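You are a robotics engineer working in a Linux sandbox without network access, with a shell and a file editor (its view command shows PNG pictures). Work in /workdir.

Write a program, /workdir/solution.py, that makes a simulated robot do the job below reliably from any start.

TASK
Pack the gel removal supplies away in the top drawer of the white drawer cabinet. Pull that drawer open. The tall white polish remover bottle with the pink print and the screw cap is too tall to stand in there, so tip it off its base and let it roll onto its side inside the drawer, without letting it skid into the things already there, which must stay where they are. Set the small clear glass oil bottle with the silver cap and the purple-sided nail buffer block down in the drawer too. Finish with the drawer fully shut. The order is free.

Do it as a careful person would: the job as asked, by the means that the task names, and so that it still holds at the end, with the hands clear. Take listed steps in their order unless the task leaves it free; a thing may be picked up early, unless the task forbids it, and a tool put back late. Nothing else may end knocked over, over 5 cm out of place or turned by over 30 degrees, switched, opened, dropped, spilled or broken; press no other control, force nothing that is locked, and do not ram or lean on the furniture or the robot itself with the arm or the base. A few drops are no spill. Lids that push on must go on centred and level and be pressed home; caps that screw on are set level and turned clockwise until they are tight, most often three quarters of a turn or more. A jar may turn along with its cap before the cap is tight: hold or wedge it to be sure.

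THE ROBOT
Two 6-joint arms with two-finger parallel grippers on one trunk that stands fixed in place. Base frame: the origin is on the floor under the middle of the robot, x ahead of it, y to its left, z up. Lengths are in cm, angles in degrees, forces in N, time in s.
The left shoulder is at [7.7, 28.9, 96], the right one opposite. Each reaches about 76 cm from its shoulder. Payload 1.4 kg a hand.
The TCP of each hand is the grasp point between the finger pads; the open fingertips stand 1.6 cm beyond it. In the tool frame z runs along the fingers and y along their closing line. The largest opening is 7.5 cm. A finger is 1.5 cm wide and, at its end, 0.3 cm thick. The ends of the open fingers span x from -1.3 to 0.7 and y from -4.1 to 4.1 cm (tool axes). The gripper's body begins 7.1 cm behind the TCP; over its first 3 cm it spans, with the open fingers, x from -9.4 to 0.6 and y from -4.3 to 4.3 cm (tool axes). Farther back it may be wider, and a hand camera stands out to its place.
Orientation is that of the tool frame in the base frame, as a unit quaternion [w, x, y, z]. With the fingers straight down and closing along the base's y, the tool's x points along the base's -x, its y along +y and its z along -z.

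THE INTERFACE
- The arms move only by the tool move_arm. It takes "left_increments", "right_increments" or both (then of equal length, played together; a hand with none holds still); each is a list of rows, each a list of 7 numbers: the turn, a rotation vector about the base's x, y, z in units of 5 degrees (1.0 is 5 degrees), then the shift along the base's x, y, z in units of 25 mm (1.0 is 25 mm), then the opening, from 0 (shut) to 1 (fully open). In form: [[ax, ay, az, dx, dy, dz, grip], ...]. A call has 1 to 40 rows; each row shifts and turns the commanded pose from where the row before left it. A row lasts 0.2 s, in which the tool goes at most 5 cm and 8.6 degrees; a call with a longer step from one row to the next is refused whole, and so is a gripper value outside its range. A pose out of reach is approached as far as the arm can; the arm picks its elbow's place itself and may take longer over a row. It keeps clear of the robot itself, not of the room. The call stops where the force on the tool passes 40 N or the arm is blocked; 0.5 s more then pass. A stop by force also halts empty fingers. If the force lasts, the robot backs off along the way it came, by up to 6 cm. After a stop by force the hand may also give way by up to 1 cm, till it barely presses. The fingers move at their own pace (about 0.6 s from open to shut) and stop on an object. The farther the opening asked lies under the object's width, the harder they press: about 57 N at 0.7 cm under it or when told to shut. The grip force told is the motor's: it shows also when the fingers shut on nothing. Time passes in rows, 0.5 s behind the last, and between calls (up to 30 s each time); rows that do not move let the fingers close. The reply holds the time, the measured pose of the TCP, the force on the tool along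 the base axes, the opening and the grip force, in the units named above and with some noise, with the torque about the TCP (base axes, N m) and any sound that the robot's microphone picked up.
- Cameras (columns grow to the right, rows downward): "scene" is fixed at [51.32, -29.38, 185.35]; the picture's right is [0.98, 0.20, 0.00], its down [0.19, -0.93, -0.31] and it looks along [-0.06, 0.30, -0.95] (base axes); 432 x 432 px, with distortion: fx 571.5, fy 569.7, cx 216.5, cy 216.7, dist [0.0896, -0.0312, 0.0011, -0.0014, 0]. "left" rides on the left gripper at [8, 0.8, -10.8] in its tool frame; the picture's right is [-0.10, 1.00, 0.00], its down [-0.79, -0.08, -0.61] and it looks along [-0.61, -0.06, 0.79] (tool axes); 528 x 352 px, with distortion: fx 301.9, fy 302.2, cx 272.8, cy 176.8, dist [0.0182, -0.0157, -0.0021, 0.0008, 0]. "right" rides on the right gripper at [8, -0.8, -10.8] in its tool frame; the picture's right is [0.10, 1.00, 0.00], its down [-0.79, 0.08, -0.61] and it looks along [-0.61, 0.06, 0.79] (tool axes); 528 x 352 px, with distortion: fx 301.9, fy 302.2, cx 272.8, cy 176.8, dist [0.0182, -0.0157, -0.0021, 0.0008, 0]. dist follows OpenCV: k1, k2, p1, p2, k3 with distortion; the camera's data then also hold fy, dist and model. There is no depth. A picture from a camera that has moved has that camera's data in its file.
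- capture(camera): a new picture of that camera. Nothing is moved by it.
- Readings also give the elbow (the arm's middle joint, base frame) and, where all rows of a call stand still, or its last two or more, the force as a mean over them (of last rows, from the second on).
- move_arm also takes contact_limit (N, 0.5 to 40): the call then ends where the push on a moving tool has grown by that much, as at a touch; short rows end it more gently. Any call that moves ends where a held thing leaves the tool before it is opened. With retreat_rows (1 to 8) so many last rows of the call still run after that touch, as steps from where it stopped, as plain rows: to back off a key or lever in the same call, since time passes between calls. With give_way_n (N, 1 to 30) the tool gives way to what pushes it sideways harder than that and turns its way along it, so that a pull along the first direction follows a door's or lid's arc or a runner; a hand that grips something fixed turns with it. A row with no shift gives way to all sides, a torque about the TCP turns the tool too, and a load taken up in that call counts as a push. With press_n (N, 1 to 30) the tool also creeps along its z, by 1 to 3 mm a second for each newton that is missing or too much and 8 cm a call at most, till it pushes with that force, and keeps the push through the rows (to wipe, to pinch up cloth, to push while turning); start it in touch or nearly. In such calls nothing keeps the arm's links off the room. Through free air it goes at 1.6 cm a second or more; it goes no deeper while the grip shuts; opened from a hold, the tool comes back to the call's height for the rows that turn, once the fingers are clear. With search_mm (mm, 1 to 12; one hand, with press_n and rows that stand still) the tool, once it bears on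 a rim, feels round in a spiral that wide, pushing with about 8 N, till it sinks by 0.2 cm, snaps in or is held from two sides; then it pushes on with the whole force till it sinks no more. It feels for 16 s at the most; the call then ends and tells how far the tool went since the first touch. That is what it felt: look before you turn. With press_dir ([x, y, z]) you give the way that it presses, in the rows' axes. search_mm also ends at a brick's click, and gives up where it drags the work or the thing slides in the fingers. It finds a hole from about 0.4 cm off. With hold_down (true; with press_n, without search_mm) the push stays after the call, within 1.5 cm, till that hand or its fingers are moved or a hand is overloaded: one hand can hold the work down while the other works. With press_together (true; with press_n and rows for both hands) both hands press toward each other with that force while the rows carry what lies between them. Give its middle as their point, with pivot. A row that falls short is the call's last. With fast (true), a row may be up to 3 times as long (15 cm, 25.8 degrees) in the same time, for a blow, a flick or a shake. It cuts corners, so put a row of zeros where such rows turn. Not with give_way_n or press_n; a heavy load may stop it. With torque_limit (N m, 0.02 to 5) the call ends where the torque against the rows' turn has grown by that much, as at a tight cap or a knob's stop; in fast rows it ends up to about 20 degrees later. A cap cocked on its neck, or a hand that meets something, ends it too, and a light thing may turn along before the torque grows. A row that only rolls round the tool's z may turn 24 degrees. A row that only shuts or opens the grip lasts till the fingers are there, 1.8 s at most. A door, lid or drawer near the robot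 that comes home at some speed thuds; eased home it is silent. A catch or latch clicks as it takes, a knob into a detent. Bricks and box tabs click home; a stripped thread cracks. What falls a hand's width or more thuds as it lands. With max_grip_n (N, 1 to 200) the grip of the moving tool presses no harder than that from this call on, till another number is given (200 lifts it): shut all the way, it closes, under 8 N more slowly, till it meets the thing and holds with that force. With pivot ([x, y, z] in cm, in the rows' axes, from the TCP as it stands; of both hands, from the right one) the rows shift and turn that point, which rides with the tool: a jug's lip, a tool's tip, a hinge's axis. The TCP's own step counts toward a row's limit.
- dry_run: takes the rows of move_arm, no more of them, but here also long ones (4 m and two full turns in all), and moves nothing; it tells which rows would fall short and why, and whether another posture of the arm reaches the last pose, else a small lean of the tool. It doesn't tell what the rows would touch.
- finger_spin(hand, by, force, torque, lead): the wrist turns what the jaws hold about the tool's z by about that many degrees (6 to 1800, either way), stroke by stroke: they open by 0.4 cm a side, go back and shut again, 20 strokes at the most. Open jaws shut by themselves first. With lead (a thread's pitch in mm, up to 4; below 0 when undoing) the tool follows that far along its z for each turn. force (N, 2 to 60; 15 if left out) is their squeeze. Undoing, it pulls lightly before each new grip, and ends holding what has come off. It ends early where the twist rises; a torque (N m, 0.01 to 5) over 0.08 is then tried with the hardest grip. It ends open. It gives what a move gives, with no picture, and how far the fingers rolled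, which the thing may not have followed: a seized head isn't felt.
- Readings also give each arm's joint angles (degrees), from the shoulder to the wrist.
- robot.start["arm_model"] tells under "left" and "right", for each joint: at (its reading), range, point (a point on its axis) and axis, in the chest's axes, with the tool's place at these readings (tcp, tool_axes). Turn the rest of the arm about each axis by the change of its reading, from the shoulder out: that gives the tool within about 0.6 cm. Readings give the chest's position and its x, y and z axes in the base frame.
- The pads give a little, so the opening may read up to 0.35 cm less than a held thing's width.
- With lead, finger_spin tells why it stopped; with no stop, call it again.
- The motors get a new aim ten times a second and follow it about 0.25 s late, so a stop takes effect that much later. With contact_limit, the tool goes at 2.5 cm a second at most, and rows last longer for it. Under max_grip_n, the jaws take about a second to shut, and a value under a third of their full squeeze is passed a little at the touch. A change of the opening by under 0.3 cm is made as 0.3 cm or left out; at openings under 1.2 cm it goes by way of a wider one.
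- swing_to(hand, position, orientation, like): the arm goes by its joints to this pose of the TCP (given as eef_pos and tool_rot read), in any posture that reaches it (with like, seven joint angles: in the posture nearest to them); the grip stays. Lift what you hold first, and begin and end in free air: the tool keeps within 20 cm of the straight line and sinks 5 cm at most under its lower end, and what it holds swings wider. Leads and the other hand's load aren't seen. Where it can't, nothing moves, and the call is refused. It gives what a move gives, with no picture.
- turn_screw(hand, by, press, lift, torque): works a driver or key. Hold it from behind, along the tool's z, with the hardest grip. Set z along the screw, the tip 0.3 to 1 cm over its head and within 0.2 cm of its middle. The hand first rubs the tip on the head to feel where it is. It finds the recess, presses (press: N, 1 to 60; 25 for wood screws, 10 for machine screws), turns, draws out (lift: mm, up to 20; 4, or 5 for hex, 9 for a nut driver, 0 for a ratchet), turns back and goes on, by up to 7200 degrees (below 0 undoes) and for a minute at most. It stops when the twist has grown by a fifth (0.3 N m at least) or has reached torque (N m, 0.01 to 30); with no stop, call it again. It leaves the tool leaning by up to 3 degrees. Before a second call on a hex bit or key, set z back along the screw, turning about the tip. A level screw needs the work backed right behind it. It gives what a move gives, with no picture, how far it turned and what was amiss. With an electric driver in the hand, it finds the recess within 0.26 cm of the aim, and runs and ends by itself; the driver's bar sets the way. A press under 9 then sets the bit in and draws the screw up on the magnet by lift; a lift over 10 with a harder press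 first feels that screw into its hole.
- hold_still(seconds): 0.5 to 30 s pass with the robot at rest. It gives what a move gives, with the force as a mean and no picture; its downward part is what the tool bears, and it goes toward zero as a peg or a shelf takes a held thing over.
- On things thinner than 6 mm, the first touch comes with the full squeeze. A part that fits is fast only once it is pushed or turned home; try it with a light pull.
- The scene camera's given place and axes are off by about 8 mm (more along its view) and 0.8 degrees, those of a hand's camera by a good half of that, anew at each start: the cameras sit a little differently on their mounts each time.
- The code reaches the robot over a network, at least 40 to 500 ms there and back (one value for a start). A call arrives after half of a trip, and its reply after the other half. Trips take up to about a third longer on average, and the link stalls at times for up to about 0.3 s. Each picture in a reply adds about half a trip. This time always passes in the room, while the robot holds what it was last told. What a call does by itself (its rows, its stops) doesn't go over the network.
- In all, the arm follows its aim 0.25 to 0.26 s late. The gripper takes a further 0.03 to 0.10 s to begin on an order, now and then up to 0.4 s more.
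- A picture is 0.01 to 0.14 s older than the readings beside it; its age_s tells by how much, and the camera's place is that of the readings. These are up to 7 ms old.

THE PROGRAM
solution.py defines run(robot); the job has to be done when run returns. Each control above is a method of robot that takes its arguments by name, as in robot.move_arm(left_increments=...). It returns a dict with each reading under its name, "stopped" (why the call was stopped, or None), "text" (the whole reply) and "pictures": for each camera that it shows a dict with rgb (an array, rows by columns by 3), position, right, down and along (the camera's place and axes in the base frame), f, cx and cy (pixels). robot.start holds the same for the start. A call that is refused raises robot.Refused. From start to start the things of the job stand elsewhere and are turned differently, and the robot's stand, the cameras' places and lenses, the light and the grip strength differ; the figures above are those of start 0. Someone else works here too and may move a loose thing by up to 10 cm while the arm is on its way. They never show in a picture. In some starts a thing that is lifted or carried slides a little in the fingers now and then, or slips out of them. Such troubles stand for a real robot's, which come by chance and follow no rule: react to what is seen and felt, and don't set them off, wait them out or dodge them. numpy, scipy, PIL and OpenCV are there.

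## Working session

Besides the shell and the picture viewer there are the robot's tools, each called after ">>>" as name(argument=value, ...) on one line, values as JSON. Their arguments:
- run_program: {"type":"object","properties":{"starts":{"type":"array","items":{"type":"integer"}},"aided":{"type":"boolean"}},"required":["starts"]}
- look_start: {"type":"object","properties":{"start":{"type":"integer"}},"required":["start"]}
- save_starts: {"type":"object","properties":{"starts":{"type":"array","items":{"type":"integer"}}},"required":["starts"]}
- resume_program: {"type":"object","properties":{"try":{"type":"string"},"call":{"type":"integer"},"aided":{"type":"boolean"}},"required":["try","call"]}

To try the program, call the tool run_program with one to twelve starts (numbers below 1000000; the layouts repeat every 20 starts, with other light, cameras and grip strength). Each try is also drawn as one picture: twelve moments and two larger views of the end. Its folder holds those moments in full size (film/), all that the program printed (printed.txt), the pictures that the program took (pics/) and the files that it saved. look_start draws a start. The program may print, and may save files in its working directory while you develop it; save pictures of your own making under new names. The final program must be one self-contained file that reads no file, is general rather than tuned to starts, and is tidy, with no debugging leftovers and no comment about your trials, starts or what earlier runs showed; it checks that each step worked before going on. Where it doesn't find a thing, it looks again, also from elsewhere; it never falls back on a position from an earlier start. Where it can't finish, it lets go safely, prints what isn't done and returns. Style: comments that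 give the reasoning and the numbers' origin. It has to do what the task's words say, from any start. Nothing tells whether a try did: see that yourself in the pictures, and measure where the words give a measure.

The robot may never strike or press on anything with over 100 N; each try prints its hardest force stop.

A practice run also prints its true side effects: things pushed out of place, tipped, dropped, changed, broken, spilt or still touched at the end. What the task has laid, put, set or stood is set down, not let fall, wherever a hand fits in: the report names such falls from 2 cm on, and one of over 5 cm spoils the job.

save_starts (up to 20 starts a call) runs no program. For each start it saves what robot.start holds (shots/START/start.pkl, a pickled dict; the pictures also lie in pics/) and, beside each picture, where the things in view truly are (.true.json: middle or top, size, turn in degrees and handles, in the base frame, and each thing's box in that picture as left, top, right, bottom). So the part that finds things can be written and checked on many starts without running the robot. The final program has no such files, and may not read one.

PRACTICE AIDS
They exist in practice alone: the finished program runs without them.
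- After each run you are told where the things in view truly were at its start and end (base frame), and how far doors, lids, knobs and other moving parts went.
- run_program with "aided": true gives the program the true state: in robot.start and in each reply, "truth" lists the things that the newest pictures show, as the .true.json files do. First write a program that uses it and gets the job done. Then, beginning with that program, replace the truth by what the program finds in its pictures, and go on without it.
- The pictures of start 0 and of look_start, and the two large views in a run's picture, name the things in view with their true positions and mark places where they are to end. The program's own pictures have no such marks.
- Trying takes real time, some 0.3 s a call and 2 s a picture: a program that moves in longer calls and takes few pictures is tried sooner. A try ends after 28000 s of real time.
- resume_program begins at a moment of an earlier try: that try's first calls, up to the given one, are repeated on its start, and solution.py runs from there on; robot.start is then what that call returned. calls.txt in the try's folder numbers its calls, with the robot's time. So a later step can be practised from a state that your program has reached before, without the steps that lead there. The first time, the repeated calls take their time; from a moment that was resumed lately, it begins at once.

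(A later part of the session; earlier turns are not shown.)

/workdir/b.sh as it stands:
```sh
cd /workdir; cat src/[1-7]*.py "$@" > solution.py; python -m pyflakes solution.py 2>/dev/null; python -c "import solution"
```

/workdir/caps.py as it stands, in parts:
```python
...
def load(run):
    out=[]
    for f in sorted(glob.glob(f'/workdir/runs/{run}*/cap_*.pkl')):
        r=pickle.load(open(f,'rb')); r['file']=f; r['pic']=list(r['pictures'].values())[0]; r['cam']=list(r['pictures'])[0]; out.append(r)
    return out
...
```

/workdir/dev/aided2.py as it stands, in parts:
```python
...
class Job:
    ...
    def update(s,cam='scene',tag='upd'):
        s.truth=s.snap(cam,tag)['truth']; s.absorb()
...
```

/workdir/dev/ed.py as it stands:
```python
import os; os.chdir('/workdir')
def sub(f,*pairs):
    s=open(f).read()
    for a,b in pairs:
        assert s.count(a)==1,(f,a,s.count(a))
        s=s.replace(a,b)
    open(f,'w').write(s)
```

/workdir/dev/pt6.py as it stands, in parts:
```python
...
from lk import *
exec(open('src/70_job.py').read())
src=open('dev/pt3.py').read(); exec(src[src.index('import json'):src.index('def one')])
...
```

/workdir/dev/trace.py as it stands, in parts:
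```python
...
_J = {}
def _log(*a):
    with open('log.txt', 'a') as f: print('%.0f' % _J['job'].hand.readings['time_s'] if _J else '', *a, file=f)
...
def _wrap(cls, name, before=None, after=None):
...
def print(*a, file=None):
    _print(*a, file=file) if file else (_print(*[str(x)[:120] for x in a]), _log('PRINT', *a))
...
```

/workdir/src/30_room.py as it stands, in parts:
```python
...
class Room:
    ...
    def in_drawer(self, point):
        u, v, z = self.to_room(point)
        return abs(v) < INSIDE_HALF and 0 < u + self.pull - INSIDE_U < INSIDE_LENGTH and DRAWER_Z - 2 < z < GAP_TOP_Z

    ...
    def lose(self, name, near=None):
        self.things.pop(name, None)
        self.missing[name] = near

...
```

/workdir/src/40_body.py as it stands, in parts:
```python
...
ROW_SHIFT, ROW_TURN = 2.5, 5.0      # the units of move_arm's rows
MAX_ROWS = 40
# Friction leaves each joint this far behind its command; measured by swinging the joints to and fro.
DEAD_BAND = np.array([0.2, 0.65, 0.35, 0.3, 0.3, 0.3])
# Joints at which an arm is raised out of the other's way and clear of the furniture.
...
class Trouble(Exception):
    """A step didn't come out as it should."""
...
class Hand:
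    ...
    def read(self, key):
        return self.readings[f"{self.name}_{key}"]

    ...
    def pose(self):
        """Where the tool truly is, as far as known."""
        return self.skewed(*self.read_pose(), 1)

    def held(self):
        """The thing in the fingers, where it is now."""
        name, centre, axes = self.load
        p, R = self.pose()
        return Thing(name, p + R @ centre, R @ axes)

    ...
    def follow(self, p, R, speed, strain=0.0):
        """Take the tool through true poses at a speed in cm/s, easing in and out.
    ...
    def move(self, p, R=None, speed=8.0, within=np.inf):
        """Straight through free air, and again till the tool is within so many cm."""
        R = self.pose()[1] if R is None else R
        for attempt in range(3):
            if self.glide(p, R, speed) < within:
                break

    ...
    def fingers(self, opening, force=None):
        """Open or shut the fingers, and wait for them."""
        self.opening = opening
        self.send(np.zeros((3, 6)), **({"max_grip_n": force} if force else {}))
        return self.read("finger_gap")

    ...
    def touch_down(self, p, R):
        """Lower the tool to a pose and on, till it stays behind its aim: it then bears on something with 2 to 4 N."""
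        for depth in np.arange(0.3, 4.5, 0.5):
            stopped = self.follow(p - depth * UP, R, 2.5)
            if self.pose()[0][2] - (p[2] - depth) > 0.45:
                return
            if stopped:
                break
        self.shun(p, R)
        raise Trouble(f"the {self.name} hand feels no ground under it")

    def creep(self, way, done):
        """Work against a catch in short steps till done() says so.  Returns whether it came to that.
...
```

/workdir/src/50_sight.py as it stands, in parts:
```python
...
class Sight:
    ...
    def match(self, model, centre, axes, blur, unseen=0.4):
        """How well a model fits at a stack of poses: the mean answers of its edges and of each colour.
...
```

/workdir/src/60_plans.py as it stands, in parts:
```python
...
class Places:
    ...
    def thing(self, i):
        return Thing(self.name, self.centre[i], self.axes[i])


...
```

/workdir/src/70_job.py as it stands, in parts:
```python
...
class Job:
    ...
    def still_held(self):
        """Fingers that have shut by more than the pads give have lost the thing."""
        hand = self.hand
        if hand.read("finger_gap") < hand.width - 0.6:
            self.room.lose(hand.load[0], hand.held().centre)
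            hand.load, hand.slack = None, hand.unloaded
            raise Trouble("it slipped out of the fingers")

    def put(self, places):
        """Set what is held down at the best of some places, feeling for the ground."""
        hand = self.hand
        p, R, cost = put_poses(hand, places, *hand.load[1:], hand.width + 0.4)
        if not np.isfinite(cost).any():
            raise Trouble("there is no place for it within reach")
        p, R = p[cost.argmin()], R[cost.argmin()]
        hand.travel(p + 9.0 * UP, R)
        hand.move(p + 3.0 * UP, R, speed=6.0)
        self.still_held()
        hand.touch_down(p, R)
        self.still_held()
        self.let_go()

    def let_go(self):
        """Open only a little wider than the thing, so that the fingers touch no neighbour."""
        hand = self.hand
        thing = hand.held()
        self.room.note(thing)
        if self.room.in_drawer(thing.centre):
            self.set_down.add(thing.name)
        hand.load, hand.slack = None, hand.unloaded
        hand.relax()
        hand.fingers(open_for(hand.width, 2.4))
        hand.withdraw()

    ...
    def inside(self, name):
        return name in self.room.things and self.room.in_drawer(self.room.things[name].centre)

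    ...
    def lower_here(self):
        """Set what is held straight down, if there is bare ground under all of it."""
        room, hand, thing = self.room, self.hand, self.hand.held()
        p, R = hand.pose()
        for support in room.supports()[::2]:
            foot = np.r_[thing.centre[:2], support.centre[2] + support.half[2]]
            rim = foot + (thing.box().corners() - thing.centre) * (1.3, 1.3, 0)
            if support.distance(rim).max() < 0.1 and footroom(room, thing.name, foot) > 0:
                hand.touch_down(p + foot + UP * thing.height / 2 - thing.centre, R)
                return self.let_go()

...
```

```bash
cd /workdir; python - <<'E'
import glob,re
n=0; rows=[]
for f in sorted(glob.glob('runs/0[2-5]*/log.txt')):
    if int(f[5:8])<24: continue
    L=open(f).read().split('\n'); step=''
    for i,l in enumerate(L):
        m=re.match(r'\d+ == (polish|oil|nail)',l)
        if m: step=m.group(1)
        m=re.match(r'(\d+) touched \[(.*?)\]',l)
        if m:
            v=[float(x) for x in m.group(2).split()]; n+=1
            if v[2]>0.7 or v[2]<-1.5:
                g=[x for x in L[max(0,i-4):i] if 'fingers' in x and '(0,' in x]
                put=[x for x in L[i:i+14] if 'PUT' in x]
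                print(f[5:-8],step,l[:45],'|',g[-1].split('->')[1][:6] if g else '', '|',put[0][-45:] if put else '')
print(n)
E
echo; grep -h -c "slipped out" runs/0[2-5]*/printed.txt | awk '{s+=$1} END {print s}'; grep -B3 "slipped out" runs/0[2-5]*/log.txt | grep -v "PRINT" | cut -c1-170 | head -40
```

```text
024_start27 oil 244 touched [ 0.47 -0.41  0.81] F [-4.3, 4.5, |  3.52  | .91  60.95] in err [-0.12 -1.53  0.85] tilt 0
024_start35 polish 153 touched [ 0.96 -0.67  1.33] F [-2.0, 0.0, |  4.37  | .76  64.74] in err [-0.76 -1.68  1.39] tilt 0
025_start22 oil 267 touched [ 0.56 -0.43  0.74] F [-7.1, 6.1, |  3.47  | .08  60.89] in err [ 0.01 -0.39  0.79] tilt 0
025_start28 oil 174 touched [-0.13  0.06  0.73] F [0.1, 0.5,  |  3.48  | 6  80.33] desk err [ 0.04 -0.26  0.73] tilt 0
025_start28 oil 231 touched [-0.02  0.16  2.43] F [-1.4, -1.1 |  | .25  81.6 ] desk err [10.8 31.8 79.9] tilt 90
030_start55 polish 168 touched [ 0.21 -0.5   0.88] F [-1.3, 0.5, |  4.31  | .46  64.26] in err [ 0.11 -2.35  0.91] tilt 0
032_start40 nail 191 touched [ 0.15 -0.03  2.4 ] F [-19.8, -0. |  2.21  | 7 -4.6  59.6 ] in err [1.59 0.44 2.4 ] tilt 0
034_start36 nail 174 touched [ 0.39 -0.68  0.81] F [-5.9, 5.3, |  2.23  | .69  58.03] in err [ 0.11 -1.29  0.83] tilt 0
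034_start55 polish 163 touched [ 0.27 -0.49  0.82] F [-1.7, -0.4 |  4.37  | .42  64.19] in err [ 0.44 -1.68  0.84] tilt 0
035_start71 oil 323 touched [ 0.02 -0.32  1.48] F [4.3, -2.7, |  3.48  | 8  81.08] desk err [-0.21 -0.15  1.48] tilt 0
035_start75 polish 163 touched [ 0.24 -0.51  0.87] F [-1.8, -0.1 |  4.32  | .42  64.24] in err [ 0.19 -2.23  0.89] tilt 0
036_start76 oil 222 touched [ 0.67 -0.76  1.38] F [-5.8, 4.9, |  3.47  | 2.24 61.53] in err [-0.22 -1.12  1.43] tilt 0
036_start80 oil 260 touched [-0.11  0.13  0.81] F [-1.2, 0.6, |  3.48  | 3  80.41] desk err [-0.09 -0.01  0.81] tilt 0
036_start85 oil 184 touched [ 0.78 -0.76  0.85] F [-5.2, 5.1, |  3.52  | .74  61.  ] in err [-0.21 -1.01  0.9 ] tilt 0
036_start95 polish 146 touched [ 0.17 -0.76  1.19] F [-2.8, -0.7 |  4.33  | .29  64.61] in err [-0.27 -1.84  1.26] tilt 0
038_start57 polish 119 touched [ 0.64 -0.77  0.84] F [-5.3, 5.0, |  4.41  | .22  64.26] in err [ 1.33 -2.11  0.91] tilt 0
039_start101 oil 377 touched [0.01 0.17 0.88] F [0.7, -1.5, 6. |  3.46  | 9.46  80.48] desk err [0.23 0.33 0.88] tilt 0
039_start111 nail 248 touched [0.12 0.12 0.75] F [-5.9, 4.9, 6. |  2.21  | 7.91  77.4 ] desk err [0.22 0.01 0.8 ] tilt 0
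039_start111 oil 342 touched [ 0.06 -0.02  0.72] F [2.6, -2.7, |  3.48  | 9  80.32] desk err [ 0.25 -0.12  0.72] tilt 0
039_start115 polish 175 touched [ 0.86 -0.32  0.93] F [-1.0, 0.2, |  4.28  | .13  64.3 ] in err [-0.24 -0.93  0.95] tilt 0
039_start135 polish 163 touched [ 0.07 -0.5   0.85] F [-2.4, 1.4, |  4.37  | .56  64.23] in err [ 0.4  -0.67  0.88] tilt 0
043_start116 nail 187 touched [ 0.38 -0.47  0.8 ] F [-4.3, 4.5, |  2.24  | .02  58.02] in err [-0.15 -1.19  0.82] tilt 0
043_start116 oil 244 touched [-0.11 -0.01  0.96] F [-0.6, -0.4 |  3.5 a | 8  80.56] desk err [ 0.18 -0.1   0.96] tilt 0
043_start119 oil 281 touched [ 0.74 -0.03  0.71] F [-6.6, -0.6 |  3.46  | 3 -3.02 60.86] in err [0.22 0.55 0.76] tilt 0
043_start155 polish 184 touched [ 0.32 -0.6   1.02] F [-2.6, 0.6, |  4.33  | .31  64.39] in err [ 0.06 -1.03  1.04] tilt 0
045_start109 oil 275 touched [ 0.53 -0.11  0.74] F [-6.4, 4.5, |  3.46  |   8.9   60.89] in err [0.34 0.41 0.79] tilt 0
046_start120 nail 343 touched [0.72 0.19 0.92] F [-3.9, -0.3, 6 |  2.24  | 4 -7.32 58.14] in err [0.11 0.33 0.94] tilt 0
046_start120 oil 393 touched [-0.02  0.01  0.76] F [2.7, -1.6, |  3.46  | 1  80.36] desk err [-0.04  0.02  0.76] tilt 0
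046_start125 oil 218 touched [ 0.63 -0.28  0.84] F [-5.3, 4.5, |  3.49  | .27  60.98] in err [-0.13 -0.93  0.88] tilt 0
047_start134 oil 280 touched [ 0.29 -0.09  1.09] F [-8.6, 4.9, |  3.47  | .41  61.24] in err [-0.41 -0.89  1.14] tilt 0
047_start136 oil 288 touched [ 0.72 -0.56  1.03] F [-6.7, 4.3, |  3.48  | .53  61.19] in err [-0.17 -1.01  1.09] tilt 0
047_start139 nail 206 touched [0.57 0.11 0.77] F [-7.0, -0.4, 9 |  2.33  | 2 -5.88 57.98] in err [0.02 0.33 0.78] tilt 0
047_start175 polish 172 touched [ 0.27 -0.35  0.84] F [-2.0, 0.2, |  4.32  | .52  64.21] in err [ 0.6  -0.86  0.86] tilt 0
048_start147 oil 192 touched [ 0.69 -0.82  0.76] F [-4.2, 3.6, |  3.49  | .7   60.91] in err [-0.33 -1.27  0.81] tilt 0
048_start155 polish 189 touched [ 0.28 -0.75  1.04] F [-3.2, -0.7 |  4.37  | .22  64.42] in err [ 0.04 -1.34  1.07] tilt 0
048_start195 polish 168 touched [ 0.07 -0.27  0.76] F [-2.2, -0.2 |  4.32  | .72  64.13] in err [ 0.66 -1.12  0.78] tilt 0
049_start151 oil 427 touched [ 0.75 -0.1   0.76] F [-2.5, 0.9, |  3.48  | 4.6  60.9 ] in err [-0.15  0.09  0.8 ] tilt 0
049_start154 oil 188 touched [ 0.7  -0.62  0.8 ] F [-4.6, 4.3, |  3.45  | .89  60.94] in err [-0.27 -1.27  0.84] tilt 0
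049_start157 polish 120 touched [ 0.67 -0.42  1.13] F [-6.0, 4.5, |  4.36  | .06  64.5 ] in err [ 0.62 -0.95  1.15] tilt 0
049_start159 polish 137 touched [ 1.55 -1.11  2.28] F [-10.3, 8.9 |  4.37  | .35  65.63] in err [-0.16 -0.14  2.28] tilt 0
049_start159 oil 330 touched [1.   0.31 0.85] F [-9.9, -2.3, 7 |  3.47  | 3 -2.68 61.  ] in err [0.07 0.79 0.9 ] tilt 0
049_start161 oil 437 touched [0.04 0.   0.8 ] F [-2.6, 1.6, 6. |  3.47  | 9.3   80.4 ] desk err [0.26 0.24 0.8 ] tilt 0
049_start162 oil 384 touched [ 0.05 -0.06  0.77] F [-1.4, -1.3 |  3.46  | 3  80.37] desk err [-0.03 -0.06  0.77] tilt 0
050_start165 nail 546 touched [ 0.84 -0.62  0.89] F [3.8, -3.1, |  2.23  | .64  58.12] in err [ 0.08 -1.13  0.92] tilt 0
050_start167 polish 213 touched [ 0.61 -0.16  1.34] F [-3.3, 1.6, |  3.47  |   79.03] desk err [-1.97 -0.92  1.33] tilt 90
051_start163 polish 205 touched [0.01 0.07 0.8 ] F [-1.1, 1.1, 8. |  3.48  | 7  80.4 ] desk err [-0.3  -0.38  0.8 ] tilt 0
051_start167 polish 204 touched [1.05 0.66 1.93] F [-2.2, -1.0, 7 |  3.47  |   79.58] desk err [-2.98  1.    1.88] tilt 90
051_start167 nail 351 touched [ 0.37 -0.54  0.72] F [-5.7, 4.9, |  2.11  | .56  57.93] in err [-0.53 -1.22  0.73] tilt 0
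051_start167 oil 414 touched [-0.13  0.    0.75] F [-2.4, 1.5, |  3.47  |   78.49] desk err [ 0.03 -1.28  0.79] tilt 90
051_start169 polish 145 touched [ 1.53 -1.4   2.76] F [-2.4, 2.0, |  4.46  |   66.11] desk err [-5.04  4.12  7.21] tilt 90
1077

19
runs/024_start22/log.txt-444    oil 0.49 ok [-17.17  29.6   80.01] h 7.2 yaw 60 sight 1.00 err [-0.12  0.9   0.41] tilt 0
runs/024_start22/log.txt-454 fingers right (0, 15.0) -> 3.5 at [-17.21  29.53  79.41] slack [-0.02 -0.03 -0.02]
runs/024_start22/log.txt-456   SEND right stopped in row 6 (right hand): the held thing left the tool; the commanded pose is now the measured one ['stopped in row 6 (righ
--
runs/025_start34/log.txt-258 touched [-0.03  0.01 -0.03] F [-0.7, 0.2, 7.0]
runs/025_start34/log.txt-263 fingers left (0, 8.0) -> 2.31 at [-24.65  40.16  77.7 ] slack [-0.01  0.06  0.06]
runs/025_start34/log.txt-266   SEND left stopped in row 6 (left hand): the held thing left the tool; the commanded pose is now the measured one ['stopped in row 6 (left h
--
runs/030_start54/log.txt-219 touched [-0.05 -0.04 -0.01] F [-1.5, -0.3, 7.3]
runs/030_start54/log.txt-224 fingers left (0, 8.0) -> 2.34 at [-23.64  40.3   77.49] slack [ 0.06 -0.05  0.01]
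runs/030_start54/log.txt-228   SEND left stopped in row 7 (left hand): the held thing left the tool; the commanded pose is now the measured one ['stopped in row 7 (left h
--
runs/035_start66/log.txt-213 touched [-0.19 -0.15  0.22] F [-6.6, -9.9, 3.4]
runs/035_start66/log.txt-218 fingers right (0, 8.0) -> 2.24 at [-23.98  28.19  78.42] slack [-0.05  0.19 -0.1 ]
runs/035_start66/log.txt-221   SEND right stopped in row 6 (right hand): the held thing left the tool; the commanded pose is now the measured one ['stopped in row 6 (righ
--
runs/036_start83/log.txt-92    pol 0.67 ok [-9.32 50.49 82.36] h 13.6 yaw -0 sight 1.00 err [ 0.31 -0.4  -0.39] tilt 0
runs/036_start83/log.txt-101 fingers left (0, 20.0) -> 4.4 at [-9.2  50.62 83.69] slack [ 0.12 -0.01  0.05]
runs/036_start83/log.txt-104   SEND left stopped in row 7 (left hand): the held thing left the tool; the commanded pose is now the measured one ['stopped in row 7 (left h
--
runs/043_start109/log.txt-199    oil 0.46 ok [-16.34  55.02  79.09] h 7.2 yaw -1 sight 1.00 err [ 0.3  -0.32 -0.51] tilt 0
runs/043_start109/log.txt-208 fingers left (0, 15.0) -> 3.51 at [-16.2   55.13  78.63] slack [ 0.01 -0.03  0.04]
runs/043_start109/log.txt-210   SEND left stopped in row 6 (left hand): the held thing left the tool; the commanded pose is now the measured one ['stopped in row 6 (left 
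--
runs/043_start155/log.txt-106    pol 0.45 ok [13.65 40.33 79.01] h 4.8 yaw 22 sight 0.75 err [-0.61  1.89  0.71] tilt 90
runs/043_start155/log.txt-113 fingers left (0, 20.0) -> 4.3 at [14.69 39.79 79.59] slack [-0.14 -0.03 -0.06]
runs/043_start155/log.txt-116   SEND left stopped in row 7 (left hand): the held thing left the tool; the commanded pose is now the measured one ['stopped in row 7 (left 
--
runs/046_start120/log.txt-210 touched [-0.    0.16  0.26] F [-5.7, -7.1, 2.0]
runs/046_start120/log.txt-215 fingers right (0, 8.0) -> 2.18 at [-21.65  37.13  78.77] slack [ 0.09 -0.02 -0.  ]
runs/046_start120/log.txt-219   SEND right stopped in row 7 (right hand): the held thing left the tool; the commanded pose is now the measured one ['stopped in row 7 (rig
--
runs/046_start120/log.txt-265 touched [0.05 0.12 0.26] F [-5.9, -6.7, 1.6]
runs/046_start120/log.txt-270 fingers right (0, 8.0) -> 2.18 at [-22.98  36.83  78.8 ] slack [ 0.08 -0.13 -0.14]
runs/046_start120/log.txt-273   SEND right stopped in row 7 (right hand): the held thing left the tool; the commanded pose is now the measured one ['stopped in row 7 (rig
--
runs/046_start120/log.txt-414    oil 0.43 ok [-21.45  31.06  79.67] h 7.2 yaw 60 sight 1.00 err [0.05 1.77 0.07] tilt 0
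runs/046_start120/log.txt-421 fingers right (0, 30.0) -> 3.48 at [-21.48  30.87  79.43] slack [ 0.2   0.   -0.08]
runs/046_start120/log.txt-423   SEND right stopped in row 6 (right hand): the held thing left the tool; the commanded pose is now the measured one ['stopped in row 6 (rig
--
```

```bash
cd /workdir; grep -n " 10[1-6]\.\| 9[89]\." runs/036_start83/calls.txt; grep -n " 21[5-9]\.\| 22[0-1]\." runs/046_start120/calls.txt;  grep -n "def in_drawer" -A8 src/30_room.py; cat > solution.py <<'E'
import numpy as np
def run(robot):
    r=robot.start
    print(r['stopped'], r['left_finger_gap'], r['right_finger_gap'])
    h='left' if 'left hand' in str(r['stopped']) else 'right'
    for i in range(3):
        r=robot.move_arm(**{h+'_increments':[[0,0,0,0,0,0,0]]*3})
        print(r['time_s'],r['stopped'], r[h+'_finger_gap'])
E
```

```text
43:43 101.2 s move_arm
44:44 104.0 s move_arm
45:45 106.4 s move_arm
72:72 215.1 s move_arm
73:73 218.8 s move_arm
74:74 221.0 s move_arm
120:    def in_drawer(self, point):
121-        u, v, z = self.to_room(point)
122-        return abs(v) < INSIDE_HALF and 0 < u + self.pull - INSIDE_U < INSIDE_LENGTH and DRAWER_Z - 2 < z < GAP_TOP_Z
123-
124-    def slide(self, pull):
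125-        """The drawer has moved, with all that is in it."""
126-        for body in self.contents + [t for t in self.things.values() if self.in_drawer(t.centre)]:
127-            body.centre += (self.pull - pull) * self.axes[:, 0]
128-        self.pull = pull
```

>>> resume_program(try="036_start83", call=44)

```text
start 83: the program ran to its end; ended at 108 s after 3 calls; force stops 0; side effects: remover is still touched; remover/cap is still touched; picture: runs/054_start83/film.png
truly, at the start (base frame, cm): top drawer middle [78.5, -8.0, 58.9], slid to 0.0 (shut 0.0, open 41.5); polish remover bottle middle [49.9, 44.3, 82.6], turned -180.0 degrees; cuticle oil bottle middle [43.0, 44.6, 78.6], turned -90.0 degrees; nail buffer middle [43.4, 23.7, 76.6], turned 135.0 degrees; lid middle [49.9, 44.3, 88.7], turned -180.0 degrees; oil brush cap middle [43.0, 44.6, 80.2], turned -90.0 degrees; desk towel middle [64.9, 24.1, 76.3], its own corners [[59.6, 29.6, 76.1], [59.4, 29.1, 76.3], [59.6, 29.0, 76.5], [60.0, 29.5, 76.6]], 28% lying open; lint-free wipe middle [61.9, 36.1, 76.1], its own corners [[59.2, 39.9, 76.1], [58.6, 33.9, 76.2], [64.5, 32.4, 76.1], [65.1, 38.4, 76.2]], 100% lying open; lint-free wipe middle [63.5, 44.8, 76.1], its own corners [[59.7, 47.4, 76.1], [61.1, 41.5, 76.1], [67.2, 42.2, 76.1], [65.8, 48.0, 76.1]], 100% lying open; sanding bit middle [71.3, 32.5, 77.6], turned to 0.0 degrees (shut 0.0, open 360.0)
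truly, at the end (base frame, cm): top drawer middle [47.4, -8.0, 58.9], slid to 31.07 (shut 0.0, open 41.5); polish remover bottle middle [49.7, 44.1, 82.7], turned 179.0 degrees; top drawer inside top [56.0, -8.0, 56.6], turned -90.0 degrees; cuticle oil bottle middle [43.0, 44.6, 78.6], turned -90.0 degrees; nail buffer middle [43.4, 23.7, 76.6], turned 135.0 degrees; lid middle [49.8, 44.4, 88.8], turned 179.0 degrees; oil brush cap middle [43.0, 44.6, 80.2], turned -90.0 degrees; lint-free wipe middle [63.5, 44.8, 76.1], its own corners [[59.7, 47.4, 76.1], [61.1, 41.5, 76.1], [67.2, 42.2, 76.1], [65.8, 48.0, 76.1]], 100% lying open; lint-free wipe middle [61.9, 36.1, 76.1], its own corners [[59.2, 39.9, 76.1], [58.6, 33.9, 76.2], [64.5, 32.4, 76.1], [65.1, 38.4, 76.2]], 100% lying open; swatch stick middle [65.5, 60.3, 76.5], turned 86.0 degrees; sanding bit middle [71.3, 32.5, 77.6], turned to 0.0 degrees (shut 0.0, open 360.0); swatch tray middle [68.0, 60.5, 76.4], turned -90.0 degrees; swatch stick middle [68.2, 60.5, 76.5], turned 91.0 degrees; desk towel middle [64.9, 24.1, 76.3], its own corners [[59.6, 29.6, 76.1], [59.4, 29.1, 76.3], [59.6, 29.0, 76.5], [60.0, 29.5, 76.6]], 28% lying open; swatch stick middle [70.9, 60.3, 76.5], turned 88.0 degrees; swatch stick middle [73.6, 60.5, 76.5], turned 93.0 degrees
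truly, parts that move: top drawer slides from 0 (shut) to 415 (open) mm: 0 at the start, 0 to 310.7 on the way, 310.7 at the end; sanding bit turns from 0 (shut) to 360 (open) degrees: 0 at the start, 0 to 0 on the way, 0 at the end; second drawer slides from 0 (shut) to 415 (open) mm: 0 at the start, 0 to 0 on the way, 0 at the end; third drawer slides from 0 (shut) to 415 (open) mm: 0 at the start, 0 to 0 on the way, 0 at the end; fourth drawer slides from 0 (shut) to 415 (open) mm: 0 at the start, 0 to 0 on the way, 0 at the end
stopped in row 7 (left hand): the held thing left the tool; the commanded pose is now the measured one 2.67 7.51
105.2 None 2.67
106.5 None 2.67
107.7 None 2.67
```

>>> resume_program(try="046_start120", call=73)

```text
start 120: the program ran to its end; ended at 223 s after 3 calls; force stops 0; side effects: none; picture: runs/055_start120/film.png
truly, at the start (base frame, cm): top drawer middle [83.5, -18.0, 58.9], slid to 0.0 (shut 0.0, open 41.5); polish remover bottle middle [56.3, 26.4, 82.6], turned 173.0 degrees; cuticle oil bottle middle [48.0, 26.7, 78.6], turned -90.0 degrees; nail buffer middle [43.4, 18.3, 76.6], turned -159.0 degrees; oil brush cap middle [48.0, 26.7, 80.2], turned -90.0 degrees; lid middle [56.3, 26.4, 88.7], turned 173.0 degrees; lint-free wipe middle [66.9, 26.1, 76.1], its own corners [[64.2, 29.9, 76.1], [63.6, 23.9, 76.2], [69.5, 22.4, 76.1], [70.1, 28.4, 76.2]], 100% lying open; desk towel middle [69.9, 14.1, 76.3], its own corners [[64.6, 19.6, 76.1], [64.4, 19.1, 76.3], [64.6, 19.0, 76.5], [65.0, 19.4, 76.6]], 28% lying open
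truly, at the end (base frame, cm): top drawer middle [47.3, -18.0, 58.9], slid to 36.19 (shut 0.0, open 41.5); polish remover bottle middle [58.8, -12.4, 58.9], turned -85.0 degrees; top drawer inside top [55.9, -18.0, 56.6], turned -90.0 degrees; cuticle oil bottle middle [48.0, 26.7, 78.6], turned -90.0 degrees; nail buffer middle [41.8, 18.5, 76.6], turned -151.0 degrees; oil brush cap middle [48.0, 26.7, 80.2], turned -90.0 degrees; lint-free wipe middle [66.9, 26.1, 76.1], its own corners [[64.2, 29.9, 76.1], [63.6, 23.9, 76.2], [69.5, 22.4, 76.1], [70.1, 28.4, 76.2]], 100% lying open; desk towel middle [69.9, 14.1, 76.3], its own corners [[64.6, 19.6, 76.1], [64.4, 19.1, 76.3], [64.6, 19.0, 76.5], [65.0, 19.4, 76.6]], 28% lying open; lint-free wipe middle [68.5, 34.8, 76.1], its own corners [[64.7, 37.4, 76.1], [66.2, 31.5, 76.1], [72.2, 32.1, 76.1], [70.8, 38.0, 76.1]], 100% lying open; sanding bit middle [76.3, 22.5, 77.6], turned to 0.0 degrees (shut 0.0, open 360.0); nail brush middle [40.9, -14.0, 58.2], turned -82.0 degrees; swatch stick middle [70.5, 50.3, 76.5], turned 86.0 degrees; handpiece rest middle [84.0, 22.5, 76.9], turned -90.0 degrees; nail drill handpiece middle [83.9, 22.5, 77.6], turned -90.0 degrees; lid middle [64.9, -11.9, 58.9], turned -85.0 degrees
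truly, parts that move: top drawer slides from 0 (shut) to 415 (open) mm: 0 at the start, 0 to 362 on the way, 361.9 at the end; second drawer slides from 0 (shut) to 415 (open) mm: 0 at the start, 0 to 0 on the way, 0 at the end; third drawer slides from 0 (shut) to 415 (open) mm: 0 at the start, 0 to 0 on the way, 0 at the end; fourth drawer slides from 0 (shut) to 415 (open) mm: 0 at the start, 0 to 0 on the way, 0 at the end; sanding bit turns from 0 (shut) to 360 (open) degrees: 0 at the start, 0 to 0 on the way, 0 at the end
stopped in row 7 (right hand): the held thing left the tool; the commanded pose is now the measured one 6.81 0.0
220.1 None 0.0
221.5 None 0.0
222.8 None 0.0
```

```bash
cd /workdir; for r in 036_start83 043_start155; do grep -A9 "slipped out" runs/$r/log.txt | cut -c1-200; done; python - <<'E'
import glob,pickle,re
for f in sorted(glob.glob('runs/0[2-5]*/log.txt')):
    L=open(f).read().split('\n')
    for i,l in enumerate(L):
        if 'left the tool' in l and 'SEND' in l:
            g=[x for x in L[max(0,i-6):i] if 'fingers' in x and '(0,' in x]
            print(f[5:-8],l.split()[0],g[-1][:40] if g else '',l[l.rfind('at ['):], '|', [x[:60] for x in L[i:i+3] if 'PRINT' in x])
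E
```

```text
104 PRINT polish remover bottle: it slipped out of the fingers
106   SEND left stopped in row 7 (left hand): the held thing left the tool; the commanded pose is now the measured one ['stopped in row 7 (left hand): the held thing left the tool; the commanded pose 
106 == FAILED polish remover bottle cpu 5 pull 31.2 {'nai': (array([-15.96,  30.01,  76.65]), False), 'oil': (array([-16.43,  50.82,  79.6 ]), np.False_)}
106 planned in 0.0
106 == looking
109 look 8 left at [-27.81  47.04 104.21] z [ 0.34  0.09 -0.94]
109    nai 0.54 ok [-16.31  30.27  76.16] h 1.3 yaw 135 sight 0.75 err [-0.52  0.11 -0.44] tilt 0
109    oil 0.48 ok [-16.72  50.99  79.66] h 7.2 yaw -3 sight 1.00 err [-0.19 -0.08  0.06] tilt 0
109    pol 0.62 ok [-9.55 50.98 82.38] h 13.6 yaw -4 sight 1.00 err [ 0.08 -0.11 -0.37] tilt 0
109 == done looking cpu 3 pull 31.2 {'nai': (array([-15.96,  30.01,  76.65]), False), 'oil': (array([-16.72,  50.99,  79.6 ]), np.False_), 'pol': (array([-9.55, 50.98, 82.8 ]), np.False_)}
116 PRINT polish remover bottle: it slipped out of the fingers
118 == FAILED polish remover bottle cpu 1 pull 35.4 {'oil': (array([-16.13,  59.22,  79.6 ]), np.False_), 'nai': (array([-13.35,  51.26,  76.65]), False)}
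118 planned in 0.0
118 == looking
121 look 9 left at [ -6.77  42.11 105.24] z [ 0.24  0.24 -0.94]
121    pol 0.53 ok [13.01 40.52 79.02] h 4.8 yaw 24 sight 1.00 err [-0.9   1.87  0.72] tilt 90
121 == done looking cpu 1 pull 35.4 {'oil': (array([-16.13,  59.22,  79.6 ]), np.False_), 'nai': (array([-13.35,  51.26,  76.65]), False), 'pol': (array([13.01, 40.52, 78.4 ]), np.True_)}
121 plan polish remover bottle cost 6.8 ('left', array([ 0.08,  0.03, -1.  ]), np.float64(4.8), 'lean', 90, 'z', 78)
121 planned in 2.1
121 == polish remover bottle
024_start22 456 454 fingers right (0, 15.0) -> 3.5 at [- at [-17.18  29.45  83.85] | ['456 PRINT oil bottle: it slipped out of the fingers']
025_start34 266 263 fingers left (0, 8.0) -> 2.31 at [-2 at [-24.78  40.29  81.97] | ['266 PRINT nail buffer: it slipped out of the fingers']
030_start54 228 224 fingers left (0, 8.0) -> 2.34 at [-2 at [-23.62  40.33  82.49] | ['228 PRINT nail buffer: it slipped out of the fingers']
035_start66 221 218 fingers right (0, 8.0) -> 2.24 at [- at [-24.67  27.02  82.52] | ['221 PRINT nail buffer: it slipped out of the fingers']
036_start78 117 109 fingers left (0, 20.0) -> 4.19 at [- at [-2.94 18.48 88.77] | ['117 PRINT polish remover bottle: the left arm was stopped: s']
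036_start83 104 101 fingers left (0, 20.0) -> 4.4 at [-9 at [-9.18 50.58 88.78] | ['104 PRINT polish remover bottle: it slipped out of the finge']
036_start83 106 101 fingers left (0, 20.0) -> 4.4 at [-9 at [-9.07 50.65 94.79] | []
039_start108 216 210 fingers right (0, 15.0) -> 3.48 at [ at [-14.72  20.71  84.78] | ['216 PRINT oil bottle: the right arm was stopped: stopped in ']
043_start101 337 333 fingers left (0, 15.0) -> 3.5 at [-1 at [-15.83  54.03  84.34] | ['337 PRINT oil bottle: the left arm was stopped: stopped in r']
043_start107 66 51 fingers right (0, 30.0) -> 1.16 at [  at [-5.66  0.46 60.48] | []
043_start107 169 153 fingers right (0, 30.0) -> 1.16 at [ at [-5.68  0.31 60.55] | []
043_start107 276 259 fingers right (0, 30.0) -> 1.16 at [ at [-5.92  0.   60.27] | []
043_start107 380 361 fingers right (0, 30.0) -> 1.13 at [ at [-5.95 -0.06 60.22] | []
043_start107 480 464 fingers right (0, 30.0) -> 1.16 at [ at [-5.55  0.4  60.72] | []
043_start107 580 565 fingers right (0, 30.0) -> 1.16 at [ at [-5.47  0.4  60.59] | []
043_start109 210 208 fingers left (0, 15.0) -> 3.51 at [- at [-16.23  55.08  83.32] | ['210 PRINT oil bottle: it slipped out of the fingers']
043_start116 287 281 fingers right (0, 15.0) -> 3.56 at [ at [-7.99 25.06 95.72] | ['287 PRINT oil bottle: the right arm was stopped: stopped in ']
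043_start155 116 113 fingers left (0, 20.0) -> 4.3 at [14 at [14.42 39.79 83.93] | ['116 PRINT polish remover bottle: it slipped out of the finge']
046_start120 219 215 fingers right (0, 8.0) -> 2.18 at [- at [-23.36  36.18  82.89] | ['219 PRINT nail buffer: it slipped out of the fingers']
046_start120 273 270 fingers right (0, 8.0) -> 2.18 at [- at [-22.96  36.63  83.2 ] | ['273 PRINT nail buffer: it slipped out of the fingers']
046_start120 423 421 fingers right (0, 30.0) -> 3.48 at [ at [-21.26  30.8   84.11] | ['423 PRINT oil bottle: it slipped out of the fingers']
046_start124 316 313 fingers left (0, 30.0) -> 3.47 at [- at [-16.99  44.67  83.91] | ['316 PRINT oil bottle: it slipped out of the fingers']
046_start126 203 195 fingers left (0, 8.0) -> 2.21 at [-1 at [-23.32  28.13  85.85] | ['203 PRINT nail buffer: the left arm was stopped: stopped in ']
047_start131 407 399 fingers right (0, 30.0) -> 3.47 at [ at [-10.74  28.63  84.95] | ['407 PRINT oil bottle: the right arm was stopped: stopped in ']
047_start133 105 103 fingers left (0, 20.0) -> 4.41 at [- at [-13.34  30.73  88.93] | ['105 PRINT polish remover bottle: it slipped out of the finge']
047_start133 274 267 fingers left (0, 20.0) -> 4.35 at [- at [-24.1   31.05  88.2 ] | ['274 PRINT polish remover bottle: the left arm was stopped: s']
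047_start136 190 187 fingers left (0, 30.0) -> 3.44 at [- at [-16.64  42.72  83.56] | ['190 PRINT oil bottle: it slipped out of the fingers']
047_start142 106 102 fingers left (0, 20.0) -> 4.38 at [- at [-13.42  29.54  88.81] | ['106 PRINT polish remover bottle: it slipped out of the finge']
048_start133 204 202 fingers left (0, 30.0) -> 3.49 at [- at [-13.11  40.93  84.09] | ['204 PRINT oil bottle: it slipped out of the fingers']
048_start143 388 382 fingers left (0, 30.0) -> 3.46 at [- at [-17.77  45.38  83.76] | ['388 PRINT oil bottle: the left arm was stopped: stopped in r']
048_start143 560 558 fingers left (0, 30.0) -> 3.46 at [- at [-21.15  40.76  82.95] | ['560 PRINT oil bottle: it slipped out of the fingers']
048_start15 151 143 fingers left (0, 20.0) -> 4.41 at [- at [-9.   10.96 88.34] | ['151 PRINT polish remover bottle: the left arm was stopped: s']
048_start155 117 114 fingers left (0, 20.0) -> 4.37 at [1 at [14.88 39.63 85.14] | ['117 PRINT polish remover bottle: it slipped out of the finge']
049_start157 346 344 fingers right (0, 30.0) -> 3.5 at [- at [-21.28  30.32  84.06] | ['346 PRINT oil bottle: it slipped out of the fingers']
049_start158 348 341 fingers left (0, 30.0) -> 3.46 at [- at [-17.98  46.48  83.85] | ['348 PRINT oil bottle: the left arm was stopped: stopped in r']
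049_start161 260 253 fingers right (0, 8.0) -> 2.21 at [- at [-15.3   24.36  84.26] | ['260 PRINT nail buffer: the right arm was stopped: stopped in']
049_start162 340 337 fingers left (0, 30.0) -> 3.46 at [- at [-16.49  37.38  83.82] | ['340 PRINT oil bottle: it slipped out of the fingers']
049_start162 342 337 fingers left (0, 30.0) -> 3.46 at [- at [-16.65  37.37  88.34] | []
```

```bash
cd /workdir; cp -r src src_bak_051; python - <<'E'
import sys; sys.path.insert(0,'dev')
from ed import sub
sub('src/40_body.py',
('''with 2 to 4 N."""
        for depth in np.arange(0.3, 4.5, 0.5):
            stopped = self.follow(p - depth * UP, R, 2.5)
            if self.pose()[0][2] - (p[2] - depth) > 0.45:
                return
''','''with 2 to 4 N.

        A thing that has slid in the fingers touches early, and pressing on would lever it askew.
        So with a load the feeling begins well over the pose, and up there it takes a plainer lag.
        """
        top = min(self.pose()[0][2] - p[2], SLIDE if self.load else 0.0)
        for height in np.arange(top - 0.3, -4.5, -0.5):
            stopped = self.follow(p + height * UP, R, 2.5)
            if self.pose()[0][2] - (p[2] + height) > (0.45 if height < 0.5 else 0.7):
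                return
'''),
('''MAX_ROWS = 40
''','''MAX_ROWS = 40
SLIDE = 5.0                         # from where a bottle is gripped to the end of its cap
'''))
sub('src/70_job.py',
('''        """Fingers that have shut by more than the pads give have lost the thing."""
        hand = self.hand
        if hand.read("finger_gap") < hand.width - 0.6:
            self.room.lose(hand.load[0], hand.held().centre)
            hand.load, hand.slack = None, hand.unloaded
            raise Trouble("it slipped out of the fingers")
''','''        """Fingers that have shut by more than the pads give have lost their hold."""
        hand = self.hand
        if hand.read("finger_gap") > hand.width - 0.6:
            return
        thing, hand.width = hand.held(), hand.fingers(0)
        if hand.width > 0.7:
            # They have caught a bottle by its cap, which is no hold to carry it by.
            self.lower_here()
        else:
            hand.load, hand.slack = None, hand.unloaded
        if not hand.load:
            self.room.lose(thing.name, thing.centre)
        raise Trouble("it slipped in the fingers")
'''),
('hand.move(p + 3.0 * UP, R, speed=6.0)','hand.move(p + SLIDE * UP, R, speed=6.0)'),
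('''        if self.room.in_drawer(thing.centre):
            self.set_down''','''        if self.inside(thing.name):
            self.set_down'''))
E
cat dev/trace.py | cut -c1-260; cat dev/e9.py
```

```text
# ---- development tracing (not part of the final program)
import pickle, time
np.set_printoptions(precision=2, suppress=True, linewidth=200)
_J = {}
def _log(*a):
    with open('log.txt', 'a') as f: print('%.0f' % _J['job'].hand.readings['time_s'] if _J else '', *a, file=f)
def _rr(p): return _J['job'].room.to_room(p)
def _wrap(cls, name, before=None, after=None):
    f = getattr(cls, name) if cls else globals()[name]
    def g(*a, **k):
        if before: before(*a, **k)
        t0 = time.process_time(); r = f(*a, **k)
        if after: after(r, time.process_time() - t0, *a, **k)
        return r
    if cls: setattr(cls, name, g)
    else: globals()[name] = g
def _looked(v, dt, h):
    _J['n'] = _J.get('n', -1) + 1; j = _J['job']
    pickle.dump(dict(view=vars(v), room=j.room and (j.room.origin, j.room.yaw, j.room.pull), hand=h.name, pose=h.pose(), step=_J.get('step'), truth=_J.get('truth')), open('look_%02d.pkl' % _J['n'], 'wb'))
    _log('look', _J['n'], h.name, 'at', _rr(h.pose()[0]) if j.room else '', 'z', h.pose()[1][:, 2])
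_wrap(Job, '__init__', after=lambda r, dt, s, robot: (_J.update(job=s), _log('mounts', [h.mount for h in s.hands])))
_wrap(Hand, 'look', after=_looked)
class _Robot:
    def __init__(s, r): s.r = r; s.start = r.start; s.Refused = r.Refused; s.move_arm = r.move_arm
    def capture(s, camera):
        x = s.r.capture(camera=camera); _J['truth'] = x.get('truth'); return x
_run = run
def run(robot): _run(_Robot(robot))
def _err(t):
    n = {REMOVER: 'polish remover bottle', OIL: 'cuticle oil bottle', BUFFER: 'nail buffer'}[t.name]
    x = next((x for x in _J.get('truth') or [] if x['name'] == n and (t.name != BUFFER or abs(x['size'][1] - 2.7) < .01)), None)
    return ('err', t.centre - x['centre'] - (x['tilt'] < 45) * UP * (SIZE[t.name][2] - x['size'][2]) / 2, 'tilt', x['tilt']) if x else ()
def _errh(s):
    x = next((x for x in _J.get('truth') or [] if x['name'] == 'top drawer'), None)
    return ('true handle', _rr(x['handles'][0]), x['now']) if x else ()
_wrap(Job, 'attempt', lambda s, about, step: (_J.update(step=about), _log('==', about)), lambda r, dt, s, about, step: _log('== done' if r else '== FAILED', about, 'cpu %.0f' % dt, 'pull %.1f' % s.room.pull if s.room else '', {n[:3]: (_rr(t.centre), t.lying) f
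_wrap(Job, 'next_step', after=lambda r, dt, s: _log('planned in %.1f' % dt))
_wrap(Job, 'plan_for', after=lambda c, dt, s, name: _log('plan', name, 'cost %.1f' % c.cost, c.hand and (c.hand.name, c.R[:, 2], c.width, 'lean', c.places.lean, 'z', round(c.places.centre[0][2]))))
_wrap(Seen, '__init__', after=lambda r, dt, s, *a, **k: _log('  seen %.2f' % s.score, s.shift, to_rotvec(s.turn), 'pull %.1f' % s.pull, *_errh(s)))
_wrap(None, 'find_room', after=lambda r, dt, s: _log('  room %.2f' % r[1], r[0] and (r[0].origin, r[0].yaw)))
_wrap(None, 'find_thing', after=lambda r, dt, s, name, feet, last=None: r[0] and r[1] > SURE[name] - .12 and _log('  ', name[:3], '%.2f' % r[1], 'ok' if r[1] > SURE[name] else 'no', _rr(r[0].centre), 'h', r[0].height, 'yaw %.0f' % bearing(r[0].axes[:, 2 if r[0
_wrap(None, 'find_contents', after=lambda r, dt, v, room: _log('  contents', [(_rr(b.centre)[:2], 2 * b.half[:2]) for b in r[0]]))
_wrap(Hand, 'fingers', after=lambda r, dt, h, *a: _log('fingers', h.name, a, '->', r, 'at', _rr(h.pose()[0]), 'slack', h.slack[:3]))
_wrap(Hand, 'touch_down', after=lambda r, dt, h, p, R: _log('touched', h.pose()[0] - p, 'F', h.read('contact_force')))
_wrap(Hand, 'send', after=lambda r, dt, h, *a, **k: (r or 'heard' in h.readings['text']) and _log('  SEND', h.name, r, [l[:160] for l in h.readings['text'].split('\n') if not l.startswith(('left_', 'right_', 'chest', 'time_s', 'left joints', 'right joints'))],
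_wrap(Job, 'let_go', before=lambda s: _J.update(put=s.hand.held(), puth=s.hand.name))
def _puterr(v, dt, h):
    t = _J.pop('put', None)
    if t: _log('  PUT', t.name[:3], _J['puth'], 'meant', _rr(t.centre), 'in' if _J['job'].room.in_drawer(t.centre) else 'desk', *[x @ _J['job'].room.axes if isinstance(x, np.ndarray) else x for x in _err(t)])
_wrap(Hand, 'look', after=_puterr)
_print = print
def print(*a, file=None):
    _print(*a, file=file) if file else (_print(*[str(x)[:120] for x in a]), _log('PRINT', *a))
def _crept(r, dt, h, way, done): _log('crept', r, _J.pop('steps', None))
_wrap(Hand, 'creep', before=lambda *a: _J.update(steps=[]), after=_crept)
def _step(r, dt, h, *a, **k):
    if 'steps' in _J: _J['steps'].append('%.1f/%.0f/%s%s' % (_rr(h.pose()[0])[0], np.linalg.norm(h.read('contact_force')), next((x['now'] for x in h.readings.get('truth') or [] if x['name'] == 'top drawer'), '?'), '!' * ('click' in h.readings['text'])))
_wrap(Hand, 'send', after=_step)


def run(robot):
    import pickle
    np.set_printoptions(precision=1, suppress=True, linewidth=200)
    now = robot.start
    start = 29 if now['time_s'] < 150 else 28
    s0 = pickle.load(open(f'/workdir/shots/{start}/start.pkl', 'rb'))
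    class R:
        Refused = robot.Refused; move_arm = staticmethod(robot.move_arm); capture = staticmethod(robot.capture)
    R.start = s0
    job = Job(R)
    job.hands[0].readings.update(now)
    room = Room(*{29: ((64.9, -8.3), -0.3), 28: ((64.5, -12.5), 0.1)}[start])
    room.pull = {29: 0, 28: 34.8}[start]
    job.room = job.hands[0].room = job.hands[1].room = room
    for hand in job.hands:
        hand.aim = hand.read_pose()
        if hand.read('finger_gap') < 4: hand.opening = 0
    for hand in job.hands:
        print(hand.name, hand.read("joint angles"), hand.joints())
        job.hand = hand
        if hand.opening == 0: hand.withdraw(6.0); print(hand.readings['text'][-300:])
        print(job.attempt("parking", hand.park), hand.read("joint angles"))
```

```bash
cd /workdir; python - <<'E'
import sys; sys.path.insert(0,'dev')
from ed import sub
sub('src/70_job.py',
('''                hand.touch_down(p + foot + UP * thing.height / 2 - thing.centre, R)
''','''                over = thing.centre[2] - thing.height / 2 - foot[2]
                if over > SLIDE + 1.0:
                    hand.move(p - (over - SLIDE) * UP, R, speed=6.0)
                hand.touch_down(p - over * UP, R)
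'''))
sub('dev/trace.py',
("""_wrap(Hand, 'touch_down', after=lambda r, dt, h, p, R: _log('touched', h.pose()[0] - p, 'F', h.read('contact_force')))""",
"""_wrap(Hand, 'touch_down', before=lambda *a: _J.update(lags=[]), after=lambda r, dt, h, p, R: _log('touched', h.pose()[0] - p, 'F', h.read('contact_force'), 'lags', np.array(_J.pop('lags'))))
_wrap(Hand, 'follow', after=lambda r, dt, h, p, *a, **k: 'lags' in _J and np.ndim(p) == 1 and _J['lags'].append(h.pose()[0][2] - p[2]))"""))
E
sh b.sh dev/trace.py; awk 'length>120' src/*
```

```text
(no output)
```

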